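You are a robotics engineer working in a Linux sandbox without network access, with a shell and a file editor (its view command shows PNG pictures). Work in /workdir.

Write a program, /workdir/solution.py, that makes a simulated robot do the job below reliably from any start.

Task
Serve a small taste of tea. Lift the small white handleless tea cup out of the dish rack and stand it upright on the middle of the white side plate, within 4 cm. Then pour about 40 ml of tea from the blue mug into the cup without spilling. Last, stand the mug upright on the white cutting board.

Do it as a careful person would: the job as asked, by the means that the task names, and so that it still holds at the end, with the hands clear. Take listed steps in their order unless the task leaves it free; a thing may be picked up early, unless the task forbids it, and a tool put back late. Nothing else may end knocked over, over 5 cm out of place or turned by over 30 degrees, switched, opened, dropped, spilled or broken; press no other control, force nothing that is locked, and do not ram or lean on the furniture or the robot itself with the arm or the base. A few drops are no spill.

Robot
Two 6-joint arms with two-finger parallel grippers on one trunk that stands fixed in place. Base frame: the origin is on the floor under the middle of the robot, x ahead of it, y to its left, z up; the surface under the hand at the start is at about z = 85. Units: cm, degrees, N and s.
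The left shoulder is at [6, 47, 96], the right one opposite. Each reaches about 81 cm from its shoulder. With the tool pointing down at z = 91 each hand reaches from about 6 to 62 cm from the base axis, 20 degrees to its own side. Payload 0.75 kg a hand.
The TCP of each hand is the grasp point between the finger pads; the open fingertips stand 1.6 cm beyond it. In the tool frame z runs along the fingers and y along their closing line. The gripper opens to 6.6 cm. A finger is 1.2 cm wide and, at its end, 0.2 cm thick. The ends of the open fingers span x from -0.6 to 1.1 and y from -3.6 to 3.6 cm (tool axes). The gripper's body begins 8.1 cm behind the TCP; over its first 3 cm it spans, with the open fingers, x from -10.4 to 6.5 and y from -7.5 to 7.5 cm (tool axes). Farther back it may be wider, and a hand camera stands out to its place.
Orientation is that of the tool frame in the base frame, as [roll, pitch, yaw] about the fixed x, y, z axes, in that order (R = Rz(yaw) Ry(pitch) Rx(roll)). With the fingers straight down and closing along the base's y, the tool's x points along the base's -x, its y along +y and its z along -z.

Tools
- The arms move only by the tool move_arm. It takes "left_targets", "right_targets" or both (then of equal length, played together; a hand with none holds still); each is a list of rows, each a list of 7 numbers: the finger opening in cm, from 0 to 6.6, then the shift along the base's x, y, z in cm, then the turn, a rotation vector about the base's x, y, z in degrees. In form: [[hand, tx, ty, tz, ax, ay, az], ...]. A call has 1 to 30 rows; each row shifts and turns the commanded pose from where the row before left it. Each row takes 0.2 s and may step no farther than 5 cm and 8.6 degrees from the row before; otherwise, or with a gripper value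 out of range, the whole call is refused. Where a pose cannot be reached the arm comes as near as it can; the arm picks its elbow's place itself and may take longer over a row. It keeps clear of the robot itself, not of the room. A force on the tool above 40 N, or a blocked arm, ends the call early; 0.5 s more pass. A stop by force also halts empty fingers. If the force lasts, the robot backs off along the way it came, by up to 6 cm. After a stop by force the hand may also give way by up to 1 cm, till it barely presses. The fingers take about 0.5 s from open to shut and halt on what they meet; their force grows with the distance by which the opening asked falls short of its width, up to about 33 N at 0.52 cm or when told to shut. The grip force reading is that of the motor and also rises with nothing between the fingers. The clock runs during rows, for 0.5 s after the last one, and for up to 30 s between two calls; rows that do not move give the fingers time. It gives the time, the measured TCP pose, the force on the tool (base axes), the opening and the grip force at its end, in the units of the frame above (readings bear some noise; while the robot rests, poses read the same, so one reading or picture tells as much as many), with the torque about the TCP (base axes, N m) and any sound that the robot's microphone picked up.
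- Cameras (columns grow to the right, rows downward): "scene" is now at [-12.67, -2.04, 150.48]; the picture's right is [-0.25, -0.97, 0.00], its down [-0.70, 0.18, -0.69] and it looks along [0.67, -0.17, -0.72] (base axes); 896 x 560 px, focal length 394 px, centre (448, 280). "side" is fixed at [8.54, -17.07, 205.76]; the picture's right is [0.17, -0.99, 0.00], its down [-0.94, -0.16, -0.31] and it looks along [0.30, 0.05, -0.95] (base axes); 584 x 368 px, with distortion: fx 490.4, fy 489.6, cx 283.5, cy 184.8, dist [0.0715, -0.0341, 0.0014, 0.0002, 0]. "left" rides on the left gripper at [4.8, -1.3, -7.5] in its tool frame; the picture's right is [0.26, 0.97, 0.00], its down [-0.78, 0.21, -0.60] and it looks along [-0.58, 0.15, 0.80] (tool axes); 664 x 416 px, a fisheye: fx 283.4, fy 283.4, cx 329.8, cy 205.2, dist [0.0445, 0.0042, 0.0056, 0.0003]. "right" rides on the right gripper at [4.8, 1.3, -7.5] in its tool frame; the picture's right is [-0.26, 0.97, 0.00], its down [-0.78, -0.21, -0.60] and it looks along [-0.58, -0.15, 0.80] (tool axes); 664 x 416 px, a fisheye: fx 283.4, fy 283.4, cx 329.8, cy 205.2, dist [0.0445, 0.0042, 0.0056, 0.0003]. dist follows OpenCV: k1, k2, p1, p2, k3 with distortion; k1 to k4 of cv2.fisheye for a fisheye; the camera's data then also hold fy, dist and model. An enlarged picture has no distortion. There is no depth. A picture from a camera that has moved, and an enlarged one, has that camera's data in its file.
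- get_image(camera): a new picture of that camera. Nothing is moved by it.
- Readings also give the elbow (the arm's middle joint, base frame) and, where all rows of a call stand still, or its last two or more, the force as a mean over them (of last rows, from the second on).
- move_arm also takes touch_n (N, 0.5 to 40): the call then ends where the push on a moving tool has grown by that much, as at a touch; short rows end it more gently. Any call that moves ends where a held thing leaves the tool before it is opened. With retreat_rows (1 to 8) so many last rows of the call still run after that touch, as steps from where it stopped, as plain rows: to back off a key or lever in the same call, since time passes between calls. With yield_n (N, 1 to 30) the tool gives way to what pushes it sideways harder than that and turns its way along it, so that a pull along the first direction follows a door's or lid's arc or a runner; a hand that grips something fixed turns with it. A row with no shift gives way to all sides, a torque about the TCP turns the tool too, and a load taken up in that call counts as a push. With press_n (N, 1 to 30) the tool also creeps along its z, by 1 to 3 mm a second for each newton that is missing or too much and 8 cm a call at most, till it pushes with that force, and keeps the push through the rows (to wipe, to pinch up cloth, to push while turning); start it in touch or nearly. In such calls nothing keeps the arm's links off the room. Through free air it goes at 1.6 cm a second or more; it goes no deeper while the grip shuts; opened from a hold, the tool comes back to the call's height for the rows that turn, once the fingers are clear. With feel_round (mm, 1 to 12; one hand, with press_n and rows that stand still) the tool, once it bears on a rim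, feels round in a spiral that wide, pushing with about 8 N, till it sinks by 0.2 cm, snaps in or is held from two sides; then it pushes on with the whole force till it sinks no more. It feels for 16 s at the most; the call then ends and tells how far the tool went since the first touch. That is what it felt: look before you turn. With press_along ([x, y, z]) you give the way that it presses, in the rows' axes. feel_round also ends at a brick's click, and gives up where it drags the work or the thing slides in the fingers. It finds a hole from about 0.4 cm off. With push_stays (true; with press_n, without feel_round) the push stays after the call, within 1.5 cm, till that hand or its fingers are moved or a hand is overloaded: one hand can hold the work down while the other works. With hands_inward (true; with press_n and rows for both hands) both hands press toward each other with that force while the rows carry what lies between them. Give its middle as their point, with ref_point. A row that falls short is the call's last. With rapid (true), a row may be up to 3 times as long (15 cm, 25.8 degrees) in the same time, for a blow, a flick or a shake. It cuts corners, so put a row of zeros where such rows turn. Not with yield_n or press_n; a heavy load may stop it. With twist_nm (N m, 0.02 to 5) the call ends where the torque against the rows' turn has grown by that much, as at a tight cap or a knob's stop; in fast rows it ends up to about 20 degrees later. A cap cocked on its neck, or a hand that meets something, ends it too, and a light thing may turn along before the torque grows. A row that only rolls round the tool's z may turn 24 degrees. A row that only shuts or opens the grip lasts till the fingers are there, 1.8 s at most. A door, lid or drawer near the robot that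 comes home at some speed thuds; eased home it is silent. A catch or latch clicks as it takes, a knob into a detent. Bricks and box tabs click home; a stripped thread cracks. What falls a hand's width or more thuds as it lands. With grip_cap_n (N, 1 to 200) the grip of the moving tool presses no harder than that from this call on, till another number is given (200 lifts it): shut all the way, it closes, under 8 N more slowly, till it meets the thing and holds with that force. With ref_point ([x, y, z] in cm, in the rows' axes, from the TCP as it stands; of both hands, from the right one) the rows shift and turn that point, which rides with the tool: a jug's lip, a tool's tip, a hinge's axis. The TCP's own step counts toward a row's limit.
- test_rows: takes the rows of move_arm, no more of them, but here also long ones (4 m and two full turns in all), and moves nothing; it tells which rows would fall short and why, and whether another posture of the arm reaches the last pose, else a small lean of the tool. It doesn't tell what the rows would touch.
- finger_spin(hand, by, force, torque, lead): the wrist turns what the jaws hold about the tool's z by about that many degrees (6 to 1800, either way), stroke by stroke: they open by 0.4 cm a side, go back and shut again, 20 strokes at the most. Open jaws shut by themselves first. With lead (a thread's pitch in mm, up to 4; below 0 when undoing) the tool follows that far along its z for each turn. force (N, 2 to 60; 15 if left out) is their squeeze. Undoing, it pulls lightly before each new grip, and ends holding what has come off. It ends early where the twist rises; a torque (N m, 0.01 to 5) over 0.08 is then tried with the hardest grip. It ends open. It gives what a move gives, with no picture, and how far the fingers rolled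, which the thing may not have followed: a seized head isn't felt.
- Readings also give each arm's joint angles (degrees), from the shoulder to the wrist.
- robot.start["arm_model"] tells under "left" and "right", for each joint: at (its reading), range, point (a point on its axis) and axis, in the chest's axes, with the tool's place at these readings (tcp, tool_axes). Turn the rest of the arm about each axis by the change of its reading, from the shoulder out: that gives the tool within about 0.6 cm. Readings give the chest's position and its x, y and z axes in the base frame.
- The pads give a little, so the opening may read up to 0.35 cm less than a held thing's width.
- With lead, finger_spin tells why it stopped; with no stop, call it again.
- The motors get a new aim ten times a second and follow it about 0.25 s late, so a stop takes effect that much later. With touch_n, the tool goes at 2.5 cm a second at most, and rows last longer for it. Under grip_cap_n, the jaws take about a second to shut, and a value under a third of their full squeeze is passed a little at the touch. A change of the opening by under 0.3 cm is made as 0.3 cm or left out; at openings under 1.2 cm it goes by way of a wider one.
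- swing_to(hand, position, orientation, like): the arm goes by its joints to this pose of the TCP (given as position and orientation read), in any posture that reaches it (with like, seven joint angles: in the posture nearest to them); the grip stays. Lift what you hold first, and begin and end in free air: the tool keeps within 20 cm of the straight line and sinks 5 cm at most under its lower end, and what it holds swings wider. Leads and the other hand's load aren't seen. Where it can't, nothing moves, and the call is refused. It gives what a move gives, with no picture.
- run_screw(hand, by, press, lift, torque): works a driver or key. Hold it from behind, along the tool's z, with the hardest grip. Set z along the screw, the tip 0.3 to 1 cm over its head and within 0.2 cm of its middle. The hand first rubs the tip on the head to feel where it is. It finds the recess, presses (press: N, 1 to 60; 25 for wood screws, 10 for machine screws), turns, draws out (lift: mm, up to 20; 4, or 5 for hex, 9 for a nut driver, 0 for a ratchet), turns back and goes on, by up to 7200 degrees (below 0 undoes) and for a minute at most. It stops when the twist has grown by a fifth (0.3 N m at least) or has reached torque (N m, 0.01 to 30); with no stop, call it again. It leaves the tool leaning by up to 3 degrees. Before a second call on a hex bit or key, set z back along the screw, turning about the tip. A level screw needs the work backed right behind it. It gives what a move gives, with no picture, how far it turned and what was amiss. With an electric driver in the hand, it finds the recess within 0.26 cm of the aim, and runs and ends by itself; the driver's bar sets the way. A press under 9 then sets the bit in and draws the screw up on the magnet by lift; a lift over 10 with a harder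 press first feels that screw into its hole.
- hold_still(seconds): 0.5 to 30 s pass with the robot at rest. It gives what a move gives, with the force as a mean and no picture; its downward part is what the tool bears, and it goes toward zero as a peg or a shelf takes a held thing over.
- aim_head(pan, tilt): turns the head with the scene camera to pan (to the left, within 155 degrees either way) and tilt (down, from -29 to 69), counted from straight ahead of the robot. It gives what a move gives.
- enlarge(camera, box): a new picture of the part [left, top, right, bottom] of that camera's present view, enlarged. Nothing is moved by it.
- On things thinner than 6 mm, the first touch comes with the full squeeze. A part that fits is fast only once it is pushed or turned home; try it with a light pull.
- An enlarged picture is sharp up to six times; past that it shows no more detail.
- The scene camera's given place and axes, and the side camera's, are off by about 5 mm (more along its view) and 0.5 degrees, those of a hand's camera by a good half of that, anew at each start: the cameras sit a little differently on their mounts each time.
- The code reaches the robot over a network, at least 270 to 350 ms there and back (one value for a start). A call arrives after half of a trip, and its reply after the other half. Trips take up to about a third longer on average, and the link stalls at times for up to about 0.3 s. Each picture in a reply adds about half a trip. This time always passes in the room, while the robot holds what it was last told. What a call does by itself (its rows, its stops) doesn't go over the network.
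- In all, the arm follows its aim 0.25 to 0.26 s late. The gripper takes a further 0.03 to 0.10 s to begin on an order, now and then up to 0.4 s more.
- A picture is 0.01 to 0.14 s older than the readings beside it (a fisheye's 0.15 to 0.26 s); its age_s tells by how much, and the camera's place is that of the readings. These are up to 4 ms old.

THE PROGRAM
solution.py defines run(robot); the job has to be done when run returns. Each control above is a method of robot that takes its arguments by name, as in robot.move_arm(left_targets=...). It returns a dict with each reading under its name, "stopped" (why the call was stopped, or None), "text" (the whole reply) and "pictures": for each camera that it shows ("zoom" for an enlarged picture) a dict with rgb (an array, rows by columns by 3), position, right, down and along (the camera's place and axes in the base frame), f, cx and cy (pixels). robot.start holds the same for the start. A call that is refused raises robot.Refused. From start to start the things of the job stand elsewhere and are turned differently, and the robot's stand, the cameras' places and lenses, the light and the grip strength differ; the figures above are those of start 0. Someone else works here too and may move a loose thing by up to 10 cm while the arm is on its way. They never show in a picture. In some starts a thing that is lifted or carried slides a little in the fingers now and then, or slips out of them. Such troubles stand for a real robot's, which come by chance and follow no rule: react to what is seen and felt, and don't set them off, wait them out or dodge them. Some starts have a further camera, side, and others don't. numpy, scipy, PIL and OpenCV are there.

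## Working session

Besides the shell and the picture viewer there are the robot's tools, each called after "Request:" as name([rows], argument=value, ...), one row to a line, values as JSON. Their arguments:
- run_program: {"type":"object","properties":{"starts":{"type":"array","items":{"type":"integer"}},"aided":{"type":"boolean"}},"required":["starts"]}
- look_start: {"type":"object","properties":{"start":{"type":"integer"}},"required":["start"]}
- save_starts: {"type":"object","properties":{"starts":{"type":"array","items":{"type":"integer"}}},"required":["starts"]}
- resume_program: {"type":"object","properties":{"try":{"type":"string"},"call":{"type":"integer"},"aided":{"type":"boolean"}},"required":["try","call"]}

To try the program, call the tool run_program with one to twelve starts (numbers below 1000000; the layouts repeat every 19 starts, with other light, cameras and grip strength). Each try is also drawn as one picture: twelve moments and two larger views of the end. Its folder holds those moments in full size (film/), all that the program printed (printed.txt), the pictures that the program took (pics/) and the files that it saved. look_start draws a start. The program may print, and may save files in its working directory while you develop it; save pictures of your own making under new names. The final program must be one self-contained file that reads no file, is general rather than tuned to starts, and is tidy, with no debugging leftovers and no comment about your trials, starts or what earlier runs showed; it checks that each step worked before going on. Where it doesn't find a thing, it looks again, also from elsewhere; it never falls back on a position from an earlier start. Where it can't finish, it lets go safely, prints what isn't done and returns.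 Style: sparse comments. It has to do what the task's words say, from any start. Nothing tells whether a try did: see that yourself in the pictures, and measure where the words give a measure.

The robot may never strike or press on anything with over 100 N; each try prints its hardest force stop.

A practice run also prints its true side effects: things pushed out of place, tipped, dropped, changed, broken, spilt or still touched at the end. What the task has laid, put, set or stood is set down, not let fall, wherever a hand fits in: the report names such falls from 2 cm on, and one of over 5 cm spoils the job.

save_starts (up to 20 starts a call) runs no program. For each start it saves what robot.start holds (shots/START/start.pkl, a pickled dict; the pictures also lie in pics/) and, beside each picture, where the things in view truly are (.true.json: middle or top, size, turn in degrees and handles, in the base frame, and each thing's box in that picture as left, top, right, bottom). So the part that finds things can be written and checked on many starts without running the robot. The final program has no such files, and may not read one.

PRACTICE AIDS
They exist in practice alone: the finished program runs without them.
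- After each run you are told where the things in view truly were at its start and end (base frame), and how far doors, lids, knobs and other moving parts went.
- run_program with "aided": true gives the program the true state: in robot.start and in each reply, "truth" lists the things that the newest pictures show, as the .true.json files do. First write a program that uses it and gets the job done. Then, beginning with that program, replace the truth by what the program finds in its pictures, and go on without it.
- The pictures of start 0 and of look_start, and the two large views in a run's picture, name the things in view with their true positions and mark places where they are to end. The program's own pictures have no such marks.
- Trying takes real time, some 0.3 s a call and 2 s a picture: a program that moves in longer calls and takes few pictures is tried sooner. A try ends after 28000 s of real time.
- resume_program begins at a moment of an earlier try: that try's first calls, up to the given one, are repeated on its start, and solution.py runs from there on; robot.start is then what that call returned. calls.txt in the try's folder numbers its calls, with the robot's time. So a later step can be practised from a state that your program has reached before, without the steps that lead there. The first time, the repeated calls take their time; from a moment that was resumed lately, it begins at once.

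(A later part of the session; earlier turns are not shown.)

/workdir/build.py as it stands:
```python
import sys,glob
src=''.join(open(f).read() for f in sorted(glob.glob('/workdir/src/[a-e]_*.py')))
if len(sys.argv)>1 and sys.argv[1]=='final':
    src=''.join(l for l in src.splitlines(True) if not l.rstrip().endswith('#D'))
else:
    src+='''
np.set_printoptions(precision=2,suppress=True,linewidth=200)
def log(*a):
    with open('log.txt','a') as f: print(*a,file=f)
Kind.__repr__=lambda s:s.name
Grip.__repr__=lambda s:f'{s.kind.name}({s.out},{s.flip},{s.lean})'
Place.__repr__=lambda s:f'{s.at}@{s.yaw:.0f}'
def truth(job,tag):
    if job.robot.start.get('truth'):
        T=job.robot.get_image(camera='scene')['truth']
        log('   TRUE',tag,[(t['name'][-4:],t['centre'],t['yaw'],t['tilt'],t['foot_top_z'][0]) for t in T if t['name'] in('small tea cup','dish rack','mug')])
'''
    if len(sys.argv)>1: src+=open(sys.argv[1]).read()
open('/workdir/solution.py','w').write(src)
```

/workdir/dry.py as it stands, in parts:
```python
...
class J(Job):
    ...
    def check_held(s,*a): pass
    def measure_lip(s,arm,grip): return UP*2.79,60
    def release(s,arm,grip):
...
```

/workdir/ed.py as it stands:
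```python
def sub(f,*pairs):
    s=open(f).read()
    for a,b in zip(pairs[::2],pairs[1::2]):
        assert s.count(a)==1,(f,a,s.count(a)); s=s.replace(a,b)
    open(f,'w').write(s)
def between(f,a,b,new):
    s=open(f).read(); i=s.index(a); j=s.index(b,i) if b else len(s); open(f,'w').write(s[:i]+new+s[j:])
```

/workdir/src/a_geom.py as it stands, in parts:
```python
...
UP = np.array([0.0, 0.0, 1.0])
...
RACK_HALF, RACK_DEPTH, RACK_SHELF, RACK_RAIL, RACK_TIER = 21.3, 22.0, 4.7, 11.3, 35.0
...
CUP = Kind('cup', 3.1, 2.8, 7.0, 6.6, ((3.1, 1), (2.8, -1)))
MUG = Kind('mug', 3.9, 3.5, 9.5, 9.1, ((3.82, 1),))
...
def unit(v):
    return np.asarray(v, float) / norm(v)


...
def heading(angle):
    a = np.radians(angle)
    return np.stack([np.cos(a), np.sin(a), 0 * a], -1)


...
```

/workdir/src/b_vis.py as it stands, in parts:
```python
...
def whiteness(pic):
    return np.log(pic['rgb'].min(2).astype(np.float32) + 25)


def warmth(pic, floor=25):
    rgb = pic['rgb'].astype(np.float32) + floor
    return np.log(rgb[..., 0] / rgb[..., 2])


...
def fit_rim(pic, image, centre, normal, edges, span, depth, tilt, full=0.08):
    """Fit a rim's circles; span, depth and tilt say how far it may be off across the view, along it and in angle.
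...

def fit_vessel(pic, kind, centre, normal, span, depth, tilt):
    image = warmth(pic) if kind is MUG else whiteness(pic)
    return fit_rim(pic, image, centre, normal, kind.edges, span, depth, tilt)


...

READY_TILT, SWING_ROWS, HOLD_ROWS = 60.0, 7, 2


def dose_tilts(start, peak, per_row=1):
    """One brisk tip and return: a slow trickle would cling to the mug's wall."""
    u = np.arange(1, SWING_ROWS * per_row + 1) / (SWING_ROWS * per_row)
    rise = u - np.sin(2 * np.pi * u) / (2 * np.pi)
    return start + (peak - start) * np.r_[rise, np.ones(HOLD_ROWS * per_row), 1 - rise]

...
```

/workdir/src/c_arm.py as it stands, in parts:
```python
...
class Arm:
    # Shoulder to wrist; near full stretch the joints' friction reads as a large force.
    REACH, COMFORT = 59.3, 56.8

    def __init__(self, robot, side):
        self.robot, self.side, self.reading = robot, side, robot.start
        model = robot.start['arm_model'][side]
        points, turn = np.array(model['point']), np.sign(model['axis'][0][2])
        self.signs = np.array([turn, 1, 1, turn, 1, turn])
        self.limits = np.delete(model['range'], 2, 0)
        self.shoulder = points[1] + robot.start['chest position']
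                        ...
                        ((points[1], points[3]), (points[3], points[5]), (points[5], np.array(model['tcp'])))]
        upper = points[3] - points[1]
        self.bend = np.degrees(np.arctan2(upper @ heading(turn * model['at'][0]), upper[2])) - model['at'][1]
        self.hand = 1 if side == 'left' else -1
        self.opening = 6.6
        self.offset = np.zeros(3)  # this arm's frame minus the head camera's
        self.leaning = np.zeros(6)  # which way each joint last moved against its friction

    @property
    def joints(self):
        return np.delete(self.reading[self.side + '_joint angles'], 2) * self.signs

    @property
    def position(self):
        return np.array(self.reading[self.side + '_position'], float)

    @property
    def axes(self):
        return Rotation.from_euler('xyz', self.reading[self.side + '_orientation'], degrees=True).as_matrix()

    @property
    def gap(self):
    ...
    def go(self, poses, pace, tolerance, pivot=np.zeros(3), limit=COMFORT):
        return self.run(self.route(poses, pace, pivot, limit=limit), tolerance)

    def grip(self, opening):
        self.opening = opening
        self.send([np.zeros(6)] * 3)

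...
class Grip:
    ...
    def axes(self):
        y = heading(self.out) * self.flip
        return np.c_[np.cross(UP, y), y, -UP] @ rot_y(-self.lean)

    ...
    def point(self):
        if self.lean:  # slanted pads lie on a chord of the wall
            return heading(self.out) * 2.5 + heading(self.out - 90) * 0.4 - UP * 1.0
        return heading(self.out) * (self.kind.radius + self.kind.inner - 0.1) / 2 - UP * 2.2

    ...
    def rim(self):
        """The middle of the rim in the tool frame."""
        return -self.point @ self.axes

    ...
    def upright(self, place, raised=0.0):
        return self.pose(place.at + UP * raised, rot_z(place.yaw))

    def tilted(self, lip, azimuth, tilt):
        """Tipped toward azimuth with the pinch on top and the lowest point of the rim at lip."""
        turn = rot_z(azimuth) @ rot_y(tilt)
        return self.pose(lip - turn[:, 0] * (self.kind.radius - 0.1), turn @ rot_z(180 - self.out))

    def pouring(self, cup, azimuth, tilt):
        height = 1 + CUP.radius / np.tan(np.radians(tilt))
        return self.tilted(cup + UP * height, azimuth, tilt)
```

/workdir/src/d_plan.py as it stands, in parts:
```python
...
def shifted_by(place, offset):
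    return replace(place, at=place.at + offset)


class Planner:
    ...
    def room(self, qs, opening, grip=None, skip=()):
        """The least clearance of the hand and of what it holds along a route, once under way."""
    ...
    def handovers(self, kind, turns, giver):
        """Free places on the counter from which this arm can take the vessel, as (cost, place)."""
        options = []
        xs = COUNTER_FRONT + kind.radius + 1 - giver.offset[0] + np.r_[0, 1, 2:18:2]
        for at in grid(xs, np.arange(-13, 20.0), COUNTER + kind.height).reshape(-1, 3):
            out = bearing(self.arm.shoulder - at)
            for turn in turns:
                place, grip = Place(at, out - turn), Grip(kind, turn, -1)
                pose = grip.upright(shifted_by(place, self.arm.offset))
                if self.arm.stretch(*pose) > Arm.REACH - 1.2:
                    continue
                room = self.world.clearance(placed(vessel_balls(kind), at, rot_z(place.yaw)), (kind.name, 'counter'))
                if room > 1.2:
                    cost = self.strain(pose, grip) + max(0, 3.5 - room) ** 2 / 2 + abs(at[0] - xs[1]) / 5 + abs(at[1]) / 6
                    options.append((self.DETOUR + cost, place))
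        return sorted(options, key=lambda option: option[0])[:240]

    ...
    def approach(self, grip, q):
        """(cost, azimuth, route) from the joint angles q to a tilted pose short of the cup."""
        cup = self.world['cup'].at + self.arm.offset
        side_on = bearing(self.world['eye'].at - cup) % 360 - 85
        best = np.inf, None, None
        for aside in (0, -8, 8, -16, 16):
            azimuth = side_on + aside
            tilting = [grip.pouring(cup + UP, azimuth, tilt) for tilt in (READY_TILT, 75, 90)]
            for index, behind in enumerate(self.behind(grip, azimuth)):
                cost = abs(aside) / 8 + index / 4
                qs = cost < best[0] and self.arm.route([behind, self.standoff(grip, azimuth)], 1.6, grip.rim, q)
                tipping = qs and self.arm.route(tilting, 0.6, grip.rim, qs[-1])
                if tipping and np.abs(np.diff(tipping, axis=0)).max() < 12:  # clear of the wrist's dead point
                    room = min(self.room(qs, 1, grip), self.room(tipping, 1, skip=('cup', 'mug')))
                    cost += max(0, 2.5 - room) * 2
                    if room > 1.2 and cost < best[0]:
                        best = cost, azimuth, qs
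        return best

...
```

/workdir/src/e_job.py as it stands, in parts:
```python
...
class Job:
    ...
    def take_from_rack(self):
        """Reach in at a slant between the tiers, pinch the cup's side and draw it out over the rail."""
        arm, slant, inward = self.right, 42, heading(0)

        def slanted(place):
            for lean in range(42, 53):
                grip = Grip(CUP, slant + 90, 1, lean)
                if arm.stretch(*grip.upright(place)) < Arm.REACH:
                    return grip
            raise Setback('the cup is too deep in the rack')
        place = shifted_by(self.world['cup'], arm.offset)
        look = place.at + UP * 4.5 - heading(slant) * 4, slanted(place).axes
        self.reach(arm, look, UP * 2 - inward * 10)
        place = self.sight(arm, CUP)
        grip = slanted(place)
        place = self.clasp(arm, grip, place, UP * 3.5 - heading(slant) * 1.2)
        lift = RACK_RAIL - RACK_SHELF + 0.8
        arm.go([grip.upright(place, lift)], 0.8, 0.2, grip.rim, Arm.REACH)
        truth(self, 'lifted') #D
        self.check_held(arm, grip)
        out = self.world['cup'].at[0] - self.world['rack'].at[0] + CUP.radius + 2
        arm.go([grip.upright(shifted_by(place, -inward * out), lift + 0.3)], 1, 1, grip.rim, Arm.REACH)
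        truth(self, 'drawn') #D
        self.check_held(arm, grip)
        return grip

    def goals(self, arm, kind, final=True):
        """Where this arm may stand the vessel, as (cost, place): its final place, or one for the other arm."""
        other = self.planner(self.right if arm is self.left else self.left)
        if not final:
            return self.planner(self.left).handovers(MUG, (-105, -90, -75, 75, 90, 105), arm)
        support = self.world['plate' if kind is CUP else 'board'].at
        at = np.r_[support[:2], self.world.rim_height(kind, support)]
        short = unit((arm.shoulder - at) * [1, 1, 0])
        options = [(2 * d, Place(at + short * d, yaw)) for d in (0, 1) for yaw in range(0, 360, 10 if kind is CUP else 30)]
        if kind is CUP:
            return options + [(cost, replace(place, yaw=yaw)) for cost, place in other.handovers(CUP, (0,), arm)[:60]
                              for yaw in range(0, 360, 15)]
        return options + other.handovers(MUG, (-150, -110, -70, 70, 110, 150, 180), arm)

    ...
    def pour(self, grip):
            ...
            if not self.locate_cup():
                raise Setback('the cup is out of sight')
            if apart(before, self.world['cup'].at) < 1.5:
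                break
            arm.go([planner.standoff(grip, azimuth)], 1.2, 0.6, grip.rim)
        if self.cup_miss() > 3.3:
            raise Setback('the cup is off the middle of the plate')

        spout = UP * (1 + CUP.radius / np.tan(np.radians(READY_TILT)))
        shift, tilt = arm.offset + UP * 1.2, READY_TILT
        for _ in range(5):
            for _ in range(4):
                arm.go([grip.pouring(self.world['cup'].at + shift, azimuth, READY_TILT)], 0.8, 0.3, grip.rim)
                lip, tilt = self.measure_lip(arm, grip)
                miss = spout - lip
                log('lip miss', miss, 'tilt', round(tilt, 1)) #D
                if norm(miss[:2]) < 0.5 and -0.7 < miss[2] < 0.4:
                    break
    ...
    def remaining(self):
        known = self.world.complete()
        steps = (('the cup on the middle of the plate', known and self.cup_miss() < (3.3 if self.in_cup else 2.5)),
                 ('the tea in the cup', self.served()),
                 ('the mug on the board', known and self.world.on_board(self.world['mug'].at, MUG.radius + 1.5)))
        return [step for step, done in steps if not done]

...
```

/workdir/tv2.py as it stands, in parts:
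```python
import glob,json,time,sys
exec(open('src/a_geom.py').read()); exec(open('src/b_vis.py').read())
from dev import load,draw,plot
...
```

View /workdir/pics/m.png

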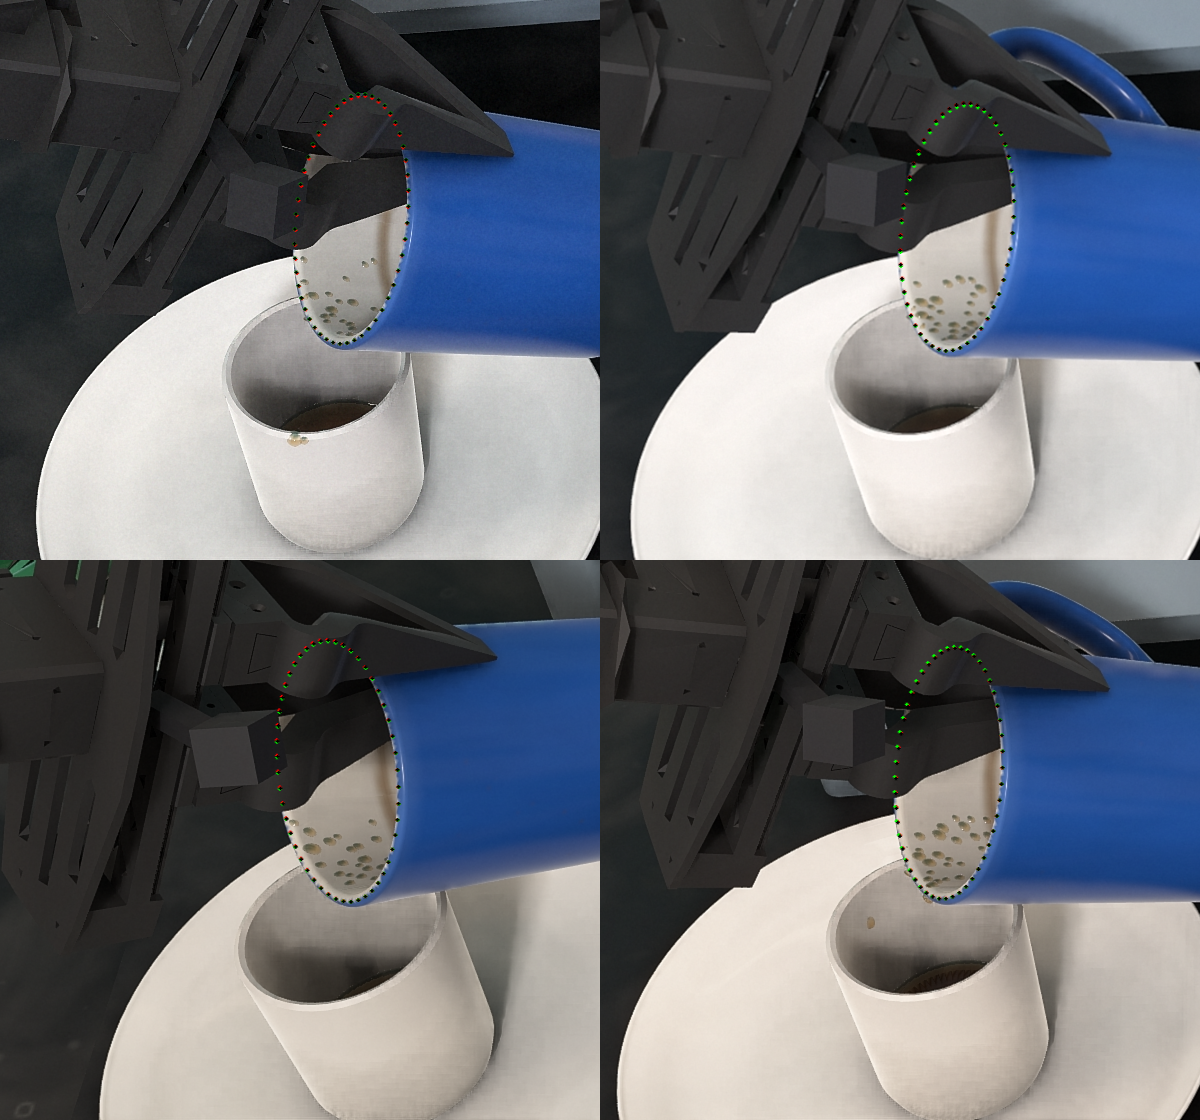

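```bash
cd /workdir && cat > t.py <<'E'
from ed import *
sub('src/b_vis.py',
"""def fit_vessel(pic, kind, centre, normal, span, depth, tilt):
    image = warmth(pic) if kind is MUG else whiteness(pic)
    return fit_rim(pic, image, centre, normal, kind.edges, span, depth, tilt)
""","""def fit_vessel(pic, kind, centre, normal, span, depth, tilt):
    image, full = (warmth(pic) + whiteness(pic) / 2, 0.3) if kind is MUG else (whiteness(pic), 0.08)
    return fit_rim(pic, image, centre, normal, kind.edges, span, depth, tilt, full)
""",
"def warmth(pic, floor=25):\n    rgb = pic['rgb'].astype(np.float32) + floor","def warmth(pic):\n    rgb = pic['rgb'].astype(np.float32) + 25",
"""READY_TILT, SWING_ROWS, HOLD_ROWS = 60.0, 7, 2

""","""READY_TILT, SWING_ROWS, HOLD_ROWS = 60.0, 7, 2


def lip_height(tilt):
    \"\"\"Above the middle of the cup's rim, so that the mug's wall clears that rim.\"\"\"
    return 1.5 + CUP.radius / np.tan(np.radians(tilt))

""")
sub('src/c_arm.py',
"REACH, COMFORT = 59.3, 56.8","REACH, COMFORT = 58.0, 56.8",
"""            return heading(self.out) * 2.5 + heading(self.out - 90) * 0.4 - UP * 1.0
""","""            depth = np.interp(self.lean, (42, 57), (1.0, 0.45))
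            return heading(self.out) * 2.5 + heading(self.out - 90) * 0.4 - UP * depth
""",
"""    @property
    def opening(self):""","""    @property
    def foot(self):
        return self.rim - self.axes[2] * self.kind.height

    @property
    def opening(self):""",
"""        height = 1 + CUP.radius / np.tan(np.radians(tilt))
        return self.tilted(cup + UP * height, azimuth, tilt)""","""        return self.tilted(cup + UP * lip_height(tilt), azimuth, tilt)""")
sub('src/d_plan.py',
"""                    room = min(self.room(qs, 1, grip), self.room(tipping, 1, skip=('cup', 'mug')))
                    cost += max(0, 2.5 - room) * 2
""","""                    room = min(self.room(qs, 1, grip), self.room(tipping, 1, skip=('cup', 'mug')) + 0.8)
                    cost += max(0, 3 - room) * 2
""",
"Arm.REACH - 1.2","Arm.REACH - 0.7")
sub('src/e_job.py',
"for lean in range(42, 53):","for lean in range(42, 59):",
"""        lift = RACK_RAIL - RACK_SHELF + 0.8
        arm.go([grip.upright(place, lift)], 0.8, 0.2, grip.rim, Arm.REACH)
""","""        # The cup's foot swings forward in this grip, so back off from its neighbours while lifting.
        place, lift = shifted_by(place, -heading(slant) * 0.9), RACK_RAIL - RACK_SHELF + 1
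        arm.go([grip.upright(place, 2), grip.upright(place, lift)], 0.8, 0.2, grip.foot, Arm.REACH - 0.6)
""",
"""lift + 0.3)], 1, 1, grip.rim, Arm.REACH)""","""lift + 0.3)], 1, 1, grip.foot, Arm.REACH - 0.6)""",
"""        short = unit((arm.shoulder - at) * [1, 1, 0])
""","""        if kind is CUP:  # the pouring hand needs room in front of the rack
            at[0] -= np.clip(at[0] + 12.5 - self.world['rack'].at[0], 0, 1.3)
        short = unit((arm.shoulder - at) * [1, 1, 0])
""",
"spout = UP * (1 + CUP.radius / np.tan(np.radians(READY_TILT)))","spout = UP * lip_height(READY_TILT)",
"shift, tilt = arm.offset + UP * 1.2, READY_TILT","shift, tilt = arm.offset + UP * 0.8, READY_TILT",
"(3.3 if self.in_cup else 2.5)","(3.3 if self.in_cup else 2.7)")
sub('dry.py',"return UP*2.79,60","return UP*lip_height(60),60")
sub('build.py',"""if t['name'] in('small tea cup','dish rack','mug')])""","""if t['name'] in('small tea cup','dish rack') or ('bowl' in t['name'] and 92.6<t['centre'][2]<93.2 or 'soup' in t['name'] and t['centre'][2]>97.2)])""")
E
python3 t.py && python3 build.py && (python3 dry.py 0 1 2 3 4 5 6 7 8 9 > /tmp/a & python3 dry.py 10 11 12 13 14 15 16 17 18 > /tmp/b; wait; cat /tmp/a /tmp/b)
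```

```text
0 r:cup(132,1,L42)->35,9@20 r:mug(-148,-1)->29,-6@-156 l:mug(-90,-1)->29,-6@170 r:mug(148,-1)->38,-40@120 rows 451 room (2.1, 'put', 'advance', 0) 4s 
1 r:cup(132,1,L42)->38,15@30 r:mug(60,-1)->30,0@-168 l:mug(-75,-1)->30,0@173 r:mug(60,1)->37,-31@150 rows 459 room (1.2, 'put', 'advance', 0) 5s 
2 r:cup(132,1,L42)->38,12@20 r:mug(148,-1)->29,-3@-170 l:mug(-75,-1)->29,-3@172 r:mug(60,1)->40,-46@120 rows 468 room (2.1, 'put', 'advance', 0) 6s 
3 r:cup(132,1,L42)->36,11@20 r:mug(104,1)->29,-4@10 l:mug(105,-1)->29,-4@-9 r:mug(148,1)->42,-44@-60 rows 449 room (1.6, 'put', 'advance', 0) 6s 
4 r:cup(132,1,L42)->29,9@-15 l:cup(30,1)->36,24@10 l:mug(120,-1)->30,0@63 r:mug(126,1)->40,-37@30 rows 444 room (1.5, 'put', 'transfer', 1) 6s 
5 r:cup(132,1,L42)->29,5@0 l:cup(30,1)->35,21@20 l:mug(120,-1)->30,0@63 r:mug(-126,-1)->38,-40@0 rows 436 room (1.5, 'put', 'transfer', 1) 7s 
6 r:cup(132,1,L42)->36,15@30 r:mug(-60,1)->30,-1@-138 l:mug(-60,-1)->30,-1@172 r:mug(60,1)->41,-42@120 rows 448 room (1.4, 'put', 'advance', 0) 6s 
7 r:cup(132,1,L42)->30,0@15 l:cup(90,1)->38,18@40 r:mug(148,1)->30,0@27 l:mug(90,-1)->30,2@134 r:mug(104,1)->41,-34@90 rows 494 room (1.5, 'put', 'transfer', 1) 18s 
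8 r:cup(132,1,L42)->30,0@15 l:cup(60,1)->35,23@40 r:mug(-60,1)->30,-1@-138 l:mug(-60,-1)->29,3@-45 r:mug(-82,1)->47,-40@-90 rows 493 room (1.5, 'put', 'transfer', 1) 15s 
9 r:cup(132,1,L42)->38,15@30 r:mug(-60,1)->30,-1@-138 l:mug(-60,-1)->30,0@173 r:mug(82,-1)->40,-41@120 rows 431 room (1.3, 'put', 'advance', 0) 6s 
10 r:cup(132,1,L42)->37,14@30 r:mug(148,1)->30,-2@11 l:mug(105,-1)->30,-3@31 r:mug(-60,-1)->42,-41@-30 rows 443 room (2.1, 'put', 'transfer', 3) 5s 
11 r:cup(132,1,L42)->29,12@15 l:cup(60,1)->37,25@40 l:mug(-60,-1)->29,3@-45 r:mug(-60,-1)->35,-34@-90 rows 431 room (1.5, 'put', 'transfer', 1) 6s 
12 r:cup(132,1,L42)->39,11@20 r:mug(-60,-1)->29,-3@10 l:mug(105,-1)->29,-2@-7 r:mug(-60,-1)->36,-39@-60 rows 439 room (2.3, 'put', 'advance', 0) 6s 
13 r:cup(132,1,L42)->30,4@15 l:cup(90,1)->39,19@40 r:mug(104,-1)->30,0@-168 l:mug(-60,-1)->29,3@-45 r:mug(-60,-1)->38,-34@-90 rows 476 room (1.5, 'put', 'transfer', 1) 12s 
14 r:cup(132,1,L42)->30,0@15 l:cup(60,1)->37,18@40 r:mug(104,-1)->30,0@-168 l:mug(-60,-1)->29,3@-45 r:mug(-60,-1)->41,-47@-120 rows 477 room (1.5, 'put', 'transfer', 1) 19s 
15 r:cup(132,1,L51)->30,0@-45 l:cup(150,1)->37,22@-20 r:mug(60,1)->30,0@-168 l:mug(-60,-1)->29,3@-45 r:mug(-82,1)->40,-36@-90 rows 514 room (1.5, 'put', 'transfer', 1) 16s 
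16 r:cup(132,1,L42)->36,11@20 r:mug(-60,1)->29,-4@-170 l:mug(-75,-1)->29,-4@171 r:mug(-170,-1)->37,-34@120 rows 437 room (2.2, 'put', 'advance', 0) 5s 
17 r:cup(132,1,L42)->30,0@15 l:cup(180,-1)->39,25@40 r:mug(148,1)->30,0@42 l:mug(90,-1)->30,0@93 r:mug(104,1)->40,-36@60 rows 492 room (1.5, 'put', 'transfer', 1) 18s 
18 r:cup(132,1,L42)->38,14@30 r:mug(148,1)->30,-1@12 l:mug(105,-1)->30,-3@31 r:mug(-82,-1)->44,-39@-30 rows 438 room (2.1, 'put', 'transfer', 3) 6s 
```

Request:
run_program(starts=[15,34,12,1,7,11], aided=true)

```text
start 15: the program ran to its end; ended at 345 s after 186 calls; force stops 0; side effects: none; picture: runs/024_start15/film.png
truly, at the start (base frame, cm): small tea cup middle [58.0, 2.2, 93.2], turned -90.0 degrees; side plate top [36.7, 22.1, 85.6], turned 9.0 degrees; mug middle [39.5, -6.3, 89.7], turned 179.0 degrees; board top [39.8, -36.2, 86.1], turned 37.0 degrees; side plate middle [36.7, 22.1, 86.0], turned 9.0 degrees; dish rack middle [63.0, 5.8, 106.0], turned -90.0 degrees; beaded rice bowl middle [62.1, -6.3, 123.6], turned -60.0 degrees; cream soup bowl middle [60.2, 11.5, 97.8], turned -90.0 degrees; cream soup bowl middle [60.2, 11.4, 96.4], turned -90.0 degrees; cream soup bowl middle [60.2, 11.5, 95.1], turned -90.0 degrees; cream soup bowl middle [60.3, 11.5, 93.7], turned -90.0 degrees; plastic board middle [39.8, -36.2, 85.5], turned 37.0 degrees; cream soup bowl middle [60.3, 11.5, 92.4], turned -90.0 degrees; beaded rice bowl middle [60.3, -7.8, 92.8], turned -90.0 degrees
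truly, at the end (base frame, cm): small tea cup middle [36.3, 21.4, 89.1], turned -25.0 degrees; mug middle [38.5, -34.0, 90.8], turned 126.0 degrees; board top [39.8, -36.2, 86.1], turned 37.0 degrees; plastic board middle [39.8, -36.2, 85.5], turned 37.0 degrees; side plate middle [36.7, 22.1, 86.0], turned 9.0 degrees; scrubbing brush middle [63.0, -47.7, 89.2], turned -90.0 degrees
truly, parts that move: rice cooker heat dial turns from 210 (shut) to 0 (open) degrees: 210 at the start, 210 to 210 on the way, 210 at the end; left store cupboard door turns from 0 (shut) to 108 (open) degrees: 0 at the start, 0 to 0 on the way, 0 at the end
Setback: the cup has shifted
Done: about 41 ml in the cup.

start 34: the program ran to its end; ended at 324 s after 190 calls; force stops 0; side effects: none; picture: runs/024_start34/film.png
truly, at the start (base frame, cm): small tea cup middle [58.0, 2.2, 93.2], turned -90.0 degrees; side plate top [36.7, 22.1, 85.6], turned 9.0 degrees; mug middle [39.5, -6.3, 89.7], turned 179.0 degrees; board top [39.8, -36.2, 86.1], turned 37.0 degrees; beaded rice bowl middle [62.1, -6.3, 123.6], turned -60.0 degrees; side plate middle [36.7, 22.1, 86.0], turned 9.0 degrees; dish rack middle [63.0, 5.7, 106.0], turned -90.0 degrees; beaded rice bowl middle [60.3, -7.8, 92.8], turned -90.0 degrees; plastic board middle [39.8, -36.2, 85.5], turned 37.0 degrees
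truly, at the end (base frame, cm): small tea cup middle [36.0, 22.0, 89.1], turned -108.0 degrees; side plate top [36.7, 22.1, 85.6], turned 9.0 degrees; mug middle [40.0, -38.1, 90.8], turned -86.0 degrees; board top [39.8, -36.2, 86.1], turned 37.0 degrees; plastic board middle [39.8, -36.2, 85.5], turned 37.0 degrees; side plate middle [36.7, 22.1, 86.0], turned 9.0 degrees; scrubbing brush middle [63.0, -47.7, 89.2], turned -90.0 degrees
truly, parts that move: rice cooker heat dial turns from 210 (shut) to 0 (open) degrees: 210 at the start, 210 to 210 on the way, 210 at the end; left store cupboard door turns from 0 (shut) to 108 (open) degrees: 0 at the start, 0 to 0 on the way, 0 at the end
Done: about 41 ml in the cup.

start 12: the program ran to its end; ended at 284 s after 153 calls; force stops 2, the hardest at 40 N; side effects: none; picture: runs/024_start12/film.png
truly, at the start (base frame, cm): small tea cup middle [58.0, -2.8, 93.2], turned -90.0 degrees; side plate top [40.4, 10.7, 85.6], turned -89.0 degrees; mug middle [36.5, -7.6, 89.7], turned 73.0 degrees; board top [36.0, -38.7, 86.1], turned 101.0 degrees; beaded rice bowl middle [62.1, -11.3, 123.6], turned -60.0 degrees; plastic board middle [36.0, -38.7, 85.5], turned 101.0 degrees; dish rack middle [63.0, 0.7, 106.0], turned -90.0 degrees; beaded rice bowl middle [60.3, -12.8, 92.8], turned -90.0 degrees; cream soup bowl middle [60.2, 6.5, 97.8], turned -90.0 degrees; side plate middle [40.4, 10.7, 86.0], turned -89.0 degrees; cream soup bowl middle [60.2, 6.4, 96.4], turned -90.0 degrees
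truly, at the end (base frame, cm): small tea cup middle [39.0, 11.3, 89.1], turned -10.0 degrees; side plate top [40.4, 10.7, 85.6], turned -89.0 degrees; mug middle [35.4, -37.2, 90.8], turned 113.0 degrees; board top [36.1, -39.1, 86.1], turned 101.0 degrees; plastic board middle [36.1, -39.1, 85.5], turned 101.0 degrees; scrubbing brush middle [63.0, -52.7, 89.2], turned -90.0 degrees
truly, parts that move: rice cooker heat dial turns from 210 (shut) to 0 (open) degrees: 210 at the start, 210 to 210 on the way, 210 at the end
Setback: the right arm stopped in row 2 (right hand): the force on the tool passed its limit at 40 N (the readings are from after the stop); the commanded pose is now the measured one
Done: about 41 ml in the cup.

start 1: the program ran to its end; ended at 345 s after 198 calls; force stops 0; side effects: none; picture: runs/024_start1/film.png
truly, at the start (base frame, cm): small tea cup middle [58.0, -2.8, 93.2], turned -90.0 degrees; side plate top [37.9, 15.4, 85.6], turned 179.0 degrees; mug middle [38.6, -3.5, 89.7], turned 166.0 degrees; board top [37.0, -31.0, 86.1], turned -90.0 degrees; beaded rice bowl middle [62.1, -11.3, 123.6], turned -60.0 degrees; plastic board middle [37.0, -31.0, 85.5], turned -90.0 degrees; beaded rice bowl middle [60.3, -12.8, 92.8], turned -90.0 degrees; dish rack middle [63.0, 0.7, 106.0], turned -90.0 degrees
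truly, at the end (base frame, cm): small tea cup middle [37.7, 15.3, 89.1], turned -35.0 degrees; side plate top [37.9, 15.4, 85.6], turned 179.0 degrees; mug middle [35.2, -29.1, 90.8], turned 143.0 degrees; board top [37.0, -31.0, 86.1], turned -90.0 degrees; plastic board middle [37.0, -31.0, 85.5], turned -90.0 degrees
truly, parts that move: rice cooker heat dial turns from 210 (shut) to 0 (open) degrees: 210 at the start, 210 to 210 on the way, 210 at the end
Setback: the cup is not where it was
Done: about 41 ml in the cup.

start 7: the program ran to its end; ended at 350 s after 193 calls; force stops 0; side effects: none; picture: runs/024_start7/film.png
truly, at the start (base frame, cm): small tea cup middle [58.0, -2.8, 93.2], turned -90.0 degrees; side plate top [37.8, 17.5, 85.6], turned -84.0 degrees; mug middle [42.9, -14.4, 89.7], turned 36.0 degrees; board top [40.8, -34.4, 86.1], turned -174.0 degrees; beaded rice bowl middle [62.1, -11.3, 123.6], turned -60.0 degrees; dish rack middle [63.0, 0.8, 106.0], turned -90.0 degrees; plastic board middle [40.8, -34.4, 85.5], turned -174.0 degrees; beaded rice bowl middle [60.3, -12.8, 92.8], turned -90.0 degrees; side plate middle [37.8, 17.5, 86.0], turned -84.0 degrees; cream soup bowl middle [60.2, 6.5, 97.8], turned -90.0 degrees; cream soup bowl middle [60.2, 6.4, 96.4], turned -90.0 degrees
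truly, at the end (base frame, cm): small tea cup middle [38.1, 18.3, 89.1], turned -22.0 degrees; side plate top [37.8, 17.5, 85.6], turned -84.0 degrees; mug middle [40.8, -33.1, 90.8], turned 94.0 degrees; board top [40.8, -34.4, 86.1], turned -175.0 degrees; plastic board middle [40.8, -34.4, 85.5], turned -175.0 degrees; side plate middle [37.8, 17.5, 86.0], turned -84.0 degrees; scrubbing brush middle [63.0, -52.7, 89.2], turned -90.0 degrees
truly, parts that move: rice cooker heat dial turns from 210 (shut) to 0 (open) degrees: 210 at the start, 210 to 210 on the way, 210 at the end; left store cupboard door turns from 0 (shut) to 108 (open) degrees: 0 at the start, 0 to 0 on the way, 0 at the end
Setback: the cup is not where it was
Done: about 42 ml in the cup.

start 11: the program ran to its end; ended at 274 s after 149 calls; force stops 0; side effects: none; picture: runs/024_start11/film.png
truly, at the start (base frame, cm): small tea cup middle [58.0, -2.8, 93.2], turned -90.0 degrees; side plate top [37.2, 24.9, 85.6], turned 154.0 degrees; mug middle [34.2, 2.6, 89.7], turned 149.0 degrees; board top [34.7, -33.7, 86.1], turned 86.0 degrees; beaded rice bowl middle [62.1, -11.3, 123.6], turned -60.0 degrees; side plate middle [37.2, 24.9, 86.0], turned 154.0 degrees; dish rack middle [63.0, 0.8, 106.0], turned -90.0 degrees; cream soup bowl middle [60.2, 6.5, 97.8], turned -90.0 degrees; cream soup bowl middle [60.2, 6.4, 96.4], turned -90.0 degrees; cream soup bowl middle [60.2, 6.5, 95.1], turned -90.0 degrees; plastic board middle [34.7, -33.7, 85.5], turned 86.0 degrees; cream soup bowl middle [60.3, 6.5, 93.7], turned -90.0 degrees; cream soup bowl middle [60.3, 6.5, 92.4], turned -90.0 degrees; beaded rice bowl middle [60.3, -12.8, 92.8], turned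 -90.0 degrees
truly, at the end (base frame, cm): small tea cup middle [36.2, 24.1, 89.1], turned -24.0 degrees; side plate top [37.2, 24.9, 85.6], turned 154.0 degrees; mug middle [36.1, -35.5, 90.8], turned -93.0 degrees; board top [34.7, -33.7, 86.1], turned 86.0 degrees; plastic board middle [34.7, -33.7, 85.5], turned 86.0 degrees; side plate middle [37.2, 24.9, 86.0], turned 154.0 degrees; scrubbing brush middle [63.0, -52.7, 89.2], turned -90.0 degrees
truly, parts that move: rice cooker heat dial turns from 210 (shut) to 0 (open) degrees: 210 at the start, 210 to 210 on the way, 210 at the end; left store cupboard door turns from 0 (shut) to 108 (open) degrees: 0 at the start, 0 to 0 on the way, 0 at the end
Setback: the cup has shifted
Done: about 41 ml in the cup.
```

```bash
cd /workdir && for s in 15 11 1 7; do echo "== $s"; grep -B4 -A9 SETBACK runs/024_start$s/log.txt | grep -v "^   plate\|^   board\|^   rack" | cut -c1-150; done; echo == 12; grep -B9 -A8 SETBACK runs/024_start12/log.txt | sed 's/the force on the tool passed.*one//' | cut -c1-150; grep -h DOSE runs/024*/log.txt
```

```text
== 15
STEP the cup on the middle of the plate
right at [ 53.88   0.51 101.03] miss [-0.23 -0.08  0.17] corr 0 q [46 36 60 -4 35  6] gap 6.6 t 17.9
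   sight cup [ 1.93 -1.65 -0.66] [ 1.63  0.34 57.28] 0.73
   offset [ 2.07 -1.62 -0.52]
SETBACK the cup has shifted
right at [ 44.02   0.43 102.11] miss [-0.14  0.08  0.19] corr 0 q [ 54  22  81 -19  29  25] gap 6.6 t 22.3
right at [ 24.74 -48.53 112.19] miss [ 0.26  0.03 -0.18] corr 0 q [ -5 -31 107   0 104  -5] gap 6.6 t 26.5
   examine mug [40.5 -5.  94.5] [40.95 -5.24 93.97] 0.9
   mug [40.45 -5.2  94.5 ]@-180 tea 74.3 True
   examine cup [56.63  3.1  96.7 ] [57.72  3.17 95.84] 0.98
STEP the cup on the middle of the plate
== 11
STEP the cup on the middle of the plate
right at [ 53.61  -5.33 100.96] miss [-0.27  0.04  0.24] corr 0 q [41 30 66  1 42 -1] gap 6.6 t 18.9
   sight cup [ 1.84 -1.64 -1.11] [ 5.58 -3.9  56.89] 0.78
   offset [ 2.35 -1.99 -0.7 ]
SETBACK the cup has shifted
right at [ 43.56  -5.2  102.24] miss [ 0.05 -0.13  0.06] corr 0 q [50 15 87 -8 37 12] gap 6.6 t 23.1
right at [ 24.89 -48.82 112.1 ] miss [ 0.13  0.31 -0.09] corr 0 q [ -5 -31 107   0 104  -5] gap 6.6 t 27.0
   examine mug [34.5  2.  94.5] [34.85  1.77 94.33] 0.89
   mug [34.71  1.76 94.5 ]@148 tea 60.4 True
   examine cup [56.31 -2.61 96.7 ] [57.36 -2.63 95.88] 0.96
STEP the cup on the middle of the plate
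== 1
   examine cup [36.6  15.17 92.6 ] [36.84 15.24 92.33] 0.51
left at [ 39.43  10.5  101.91] miss [-0.02 -0.07 -0.18] corr 0 q [-38   2 116 -78  25   2] gap 0.4 t 148.6
   examine cup [36.62 15.16 92.6 ] [36.7  15.17 92.54] 0.32
SETBACK the cup is not where it was
   held [ 0.14 -0.31 -0.43] [  1.12  -1.21 -57.28] 0.47 0.4
carry mug(-60,-1,0.0) 21.3 [29.84  0.   94.5 ]@222
left at [26.88  1.45 94.35] miss [ 0.05  0.12 -0.36] corr 0 q [-65  31  67  -1  82  43] gap 0.41 t 159.2
   held [ 0.21 -0.2  -0.42] [  1.17  -1.29 -57.27] 0.5 0.41
   sunk 0.38 [26.82  1.5  93.97]
   sunk 0.28 [26.86  1.42 93.69]
== 7
STEP the cup on the middle of the plate
transfer [(np.float64(0.9), (30, 1)), (np.float64(20.9), (240, -1))]
left at [34.52  3.81 95.63] miss [-0.02  0.17  0.17] corr 0 q [-56  34  60   0  86   4] gap 6.59 t 77.2
   sight cup [ 1.2  -2.79  0.58] [-0.1  -2.22 57.26] 0.16
SETBACK the cup is not where it was
left at [ 25.07  48.59 112.16] miss [-0.09 -0.09 -0.15] corr 0 q [  4 -30 106   0 104   5] gap 6.59 t 82.7
   examine mug [ 42.5 -16.   94.5] [ 41.94 -16.07  94.96] 0.94
   mug [ 42.39 -16.19  94.5 ]@36 tea 81.6 False
   examine cup [31.99  2.53 92.  ] [32.47  3.04 92.39] 0.18
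   cup search 0.28 [57.7 13.4 96.7]
   cup search 0.23 [34.2 -2.  92.3]
== 12
   sight mug [-0.06  0.25 -0.03] [ 3.74 -0.51 57.18] 0.64
   offset [0.19 0.22 0.09]
right at [27.47 -5.28 96.81] miss [-0.08 -0.05 -0.02] corr 0 q [ 63  23  75   0  82 -71] gap 2.95 t 243.1
right at [27.35 -5.44 92.33] miss [0.04 0.11 0.06] corr 0 q [ 63  25  82   0  74 -71] gap 2.95 t 245.5
   gap 0.36 [-0.05 -0.12 -0.1 ]
right at [27.46 -5.31 96.3 ] miss [-0.12 -0.14 -0.01] corr 1 q [ 63  23  76   0  81 -71] gap 0.36 t 251.0
   held [ 0.19 -0.09  0.03] [  1.34  -0.81 -57.28] 0.46 0.36
carry mug(60,1,0.0) 0.9 [ 35.5 -39.   95.6]@120
STOP stopped in row 2 (right hand):  [ 32.26 -38.55  96.32] 33.8
SETBACK the right arm stopped in row 2 (right hand): 
   held [0.23 0.04 2.63] [  6.19  -4.57 -56.78] 0.36 0.36
carry mug(60,1,0.0) 0.9 [ 35.5 -39.   95.6]@120
STOP stopped in row 2 (right hand):  [ 32.3  -38.54  96.29] 33.8
right at [ 32.28 -38.55  96.33] miss [-0.04 -0.02  0.05] corr 0 q [ 18 -12 122   0  70 -72] gap 0.36 t 266.6
   sunk 0.04 [ 32.27 -38.65  96.29]
   sunk 0.01 [ 32.29 -38.64  96.28]
   sunk 0.02 [ 32.36 -38.63  96.26]
   sunk 0.0 [ 32.39 -38.61  96.26]
DOSE tea 62.7 wanted 31.2 peak 81.3 tilt 58.0 poured 26.6 total 26.6 lag 1.0
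DOSE tea 36.1 wanted 13.4 peak 83.9 tilt 58.3 poured 14.0 total 40.6 lag 0.8
DOSE tea 60.4 wanted 31.2 peak 81.8 tilt 58.7 poured 40.6 total 40.6 lag -2.2
DOSE tea 61.6 wanted 31.2 peak 81.6 tilt 62.6 poured 31.8 total 31.8 lag -0.1
DOSE tea 29.8 wanted 8.2 peak 82.7 tilt 62.7 poured 9.6 total 41.4 lag -0.5
DOSE tea 72.0 wanted 31.2 peak 79.5 tilt 61.1 poured 39.2 total 39.2 lag -1.7
DOSE tea 65.0 wanted 31.2 peak 80.9 tilt 60.8 poured 28.8 total 28.8 lag 0.5
DOSE tea 36.2 wanted 11.2 peak 82.7 tilt 60.5 poured 12.6 total 41.4 lag 0.1
DOSE tea 61.6 wanted 31.2 peak 81.6 tilt 61.4 poured 28.1 total 28.1 lag 0.7
DOSE tea 33.5 wanted 11.9 peak 83.7 tilt 61.1 poured 12.6 total 40.6 lag 0.5
```

```bash
cd /workdir && for s in 15 34 12 1 7 11; do echo "== $s"; grep -B4 -A2 "TRUE lifted" runs/024_start$s/log.txt | sed "s/', / /g; s/('//g; s/-90.0, 0, //g" | cut -c1-200; done
```

```text
== 15
right at [56.4   2.67 99.05] miss [-0.02  0.11  0.01] corr 0 q [45 44 50 -4 34  6] gap 2.2 t 38.1
right at [57.39  3.63 95.91] miss [-0.12 -0.04 -0.35] corr 0 q [45 49 46 -5 33  6] gap 2.2 t 41.6
   gap 1.15 [-0.02  0.11  0.35]
right at [ 56.15   2.87 103.64] miss [ 0.04 -0.13 -0.12] corr 1 q [46 41 48 -4 35  5] gap 0.71 t 52.2
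   TRUE lifted [ cup [57.7, 1.9, 101.3], -80.0, 16, 96.9), rack [63.0, 5.8, 106.0], 85.0), bowl [60.2, 11.5, 97.8], 95.1), bowl [60.3, -7.8, 92.8], 89.7)]
right at [ 45.3    2.89 104.08] miss [-0.2   0.21 -0.27] corr 0 q [ 55  26  71 -19  34  25] gap 0.71 t 56.2
   TRUE drawn [ cup [46.5, 1.9, 101.7], -80.0, 12, 97.5), rack [63.0, 5.8, 106.0], 85.0), bowl [60.2, 11.5, 97.8], 95.1), bowl [60.3, -7.8, 92.8], 89.7)]
== 34
right at [56.39  2.6  99.4 ] miss [-0.06  0.1   0.15] corr 0 q [45 44 50 -5 34  6] gap 2.26 t 18.2
right at [57.14  3.59 96.27] miss [ 0.08 -0.09 -0.22] corr 0 q [45 49 46 -4 34  5] gap 2.26 t 20.4
   gap 0.77 [-0.06  0.13  0.27]
right at [ 55.98   2.69 103.96] miss [ 0.12 -0.02 -0.03] corr 2 q [45 40 49 -4 35  5] gap 0.75 t 28.7
   TRUE lifted [ cup [57.1, 1.6, 100.9], -87.0, 6, 97.0), rack [63.0, 5.7, 106.0], 85.0), bowl [60.2, 11.5, 97.8], 95.1), bowl [60.3, -7.8, 92.8], 89.7)]
right at [ 44.85   2.98 104.55] miss [ 0.03  0.05 -0.33] corr 0 q [ 56  26  71 -19  35  24] gap 0.75 t 32.6
   TRUE drawn [ cup [45.7, 1.9, 101.6], -87.0, 2, 98.0), rack [63.0, 5.7, 106.0], 85.0), bowl [60.2, 11.5, 97.8], 95.1), bowl [60.3, -7.8, 92.8], 89.7)]
== 12
right at [56.12 -1.65 98.8 ] miss [-0.04 -0.1  -0.1 ] corr 0 q [42 41 51  0 46  0] gap 2.2 t 17.2
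right at [57.06 -0.75 95.71] miss [-0.09 -0.2  -0.51] corr 0 q [42 45 50  0 42  0] gap 2.2 t 20.8
   gap 1.19 [0.11 0.17 0.48]
right at [ 55.98  -1.71 103.02] miss [0.12 0.07 0.27] corr 2 q [42 38 49  0 47  0] gap 0.86 t 33.9
   TRUE lifted [ cup [57.2, -3.3, 100.6], -82.0, 8, 96.6), rack [63.0, 0.7, 106.0], 85.0), bowl [60.2, 6.5, 97.8], 95.1), bowl [60.3, -12.8, 92.8], 89.7)]
right at [ 44.79  -1.14 104.05] miss [ 0.02 -0.24 -0.47] corr 0 q [ 52  22  73 -11  43  15] gap 0.4 t 38.0
   TRUE drawn [ cup [46.8, -2.2, 101.6], -68.0, 18, 97.1), bowl [60.2, 6.5, 97.8], 95.1), rack [63.0, 0.7, 106.0], 85.0), bowl [60.3, -12.8, 92.8], 89.7)]
== 1
right at [55.45 -1.42 99.47] miss [0.   0.07 0.01] corr 0 q [43 40 51 -1 47  2] gap 2.22 t 16.8
right at [56.52 -0.47 96.18] miss [-0.18 -0.08 -0.2 ] corr 0 q [43 44 50 -1 42  2] gap 2.21 t 20.3
   gap 0.89 [ 0.18 -0.    0.18]
right at [ 55.38  -1.3  103.81] miss [ 0.18 -0.09 -0.04] corr 2 q [43 38 49  0 48  0] gap 0.72 t 28.6
   TRUE lifted [ cup [57.3, -3.5, 100.8], -88.0, 9, 96.6), rack [63.0, 0.7, 106.0], 85.0), bowl [60.2, 6.5, 97.8], 95.1), bowl [60.3, -12.8, 92.8], 89.7)]
right at [ 44.48  -1.09 103.92] miss [-0.03 -0.06  0.14] corr 0 q [ 52  22  73 -10  44  15] gap 0.72 t 32.8
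   TRUE drawn [ cup [46.4, -3.5, 101.0], -89.0, 5, 97.1), bowl [60.2, 6.5, 97.8], 95.1), rack [63.0, 0.7, 106.0], 85.0), bowl [60.3, -12.8, 92.8], 89.7)]
== 7
right at [56.28 -2.57 99.21] miss [0.13 0.11 0.02] corr 0 q [41 40 53  0 45 -1] gap 2.22 t 17.6
right at [57.44 -1.58 96.24] miss [-0.14 -0.07 -0.51] corr 0 q [41 44 51  0 42  0] gap 2.18 t 21.1
   gap 0.66 [0.07 0.04 0.38]
right at [ 56.51  -2.4  103.88] miss [-0.09 -0.04 -0.16] corr 2 q [41 38 48  1 48 -1] gap 0.35 t 28.3
   TRUE lifted [ cup [59.4, -3.0, 101.6], -62.0, 26, 96.8), rack [63.0, 0.8, 106.0], 85.0), bowl [60.2, 6.5, 97.8], 95.1), bowl [60.3, -12.8, 92.8], 89.7)]
right at [ 44.74  -2.17 104.05] miss [ 0.12 -0.04 -0.04] corr 0 q [51 21 75 -9 43 14] gap 0.35 t 32.5
   TRUE drawn [ cup [47.6, -2.9, 102.0], -62.0, 23, 97.3), rack [63.0, 0.8, 106.0], 85.0), bowl [60.2, 6.5, 97.8], 95.1), bowl [60.3, -12.8, 92.8], 89.7)]
== 11
right at [56.39 -3.27 98.56] miss [ 0.04  0.09 -0.07] corr 0 q [41 39 55  2 44 -2] gap 2.21 t 37.8
right at [57.57 -2.31 95.87] miss [-0.25 -0.07 -0.88] corr 0 q [41 43 54  1 40 -2] gap 2.16 t 41.2
   gap 0.86 [0.03 0.19 0.66]
right at [ 56.52  -2.89 103.08] miss [-0.   -0.04  0.18] corr 1 q [41 38 49  1 49 -2] gap 0.6 t 47.4
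   TRUE lifted [ cup [58.1, -3.5, 100.9], -85.0, 13, 96.6), rack [62.9, 0.7, 106.0], 85.0), bowl [60.1, 6.4, 97.8], 95.1), bowl [60.2, -12.9, 92.8], 89.7)]
right at [ 45.13  -2.85 103.76] miss [ 0.14  0.06 -0.21] corr 0 q [50 20 77 -8 41 12] gap 0.55 t 51.5
   TRUE drawn [ cup [46.7, -3.1, 101.6], -82.0, 14, 97.2), rack [62.9, 0.7, 106.0], 85.0), bowl [60.1, 6.4, 97.8], 95.1), bowl [60.2, -12.9, 92.8], 89.7)]
```

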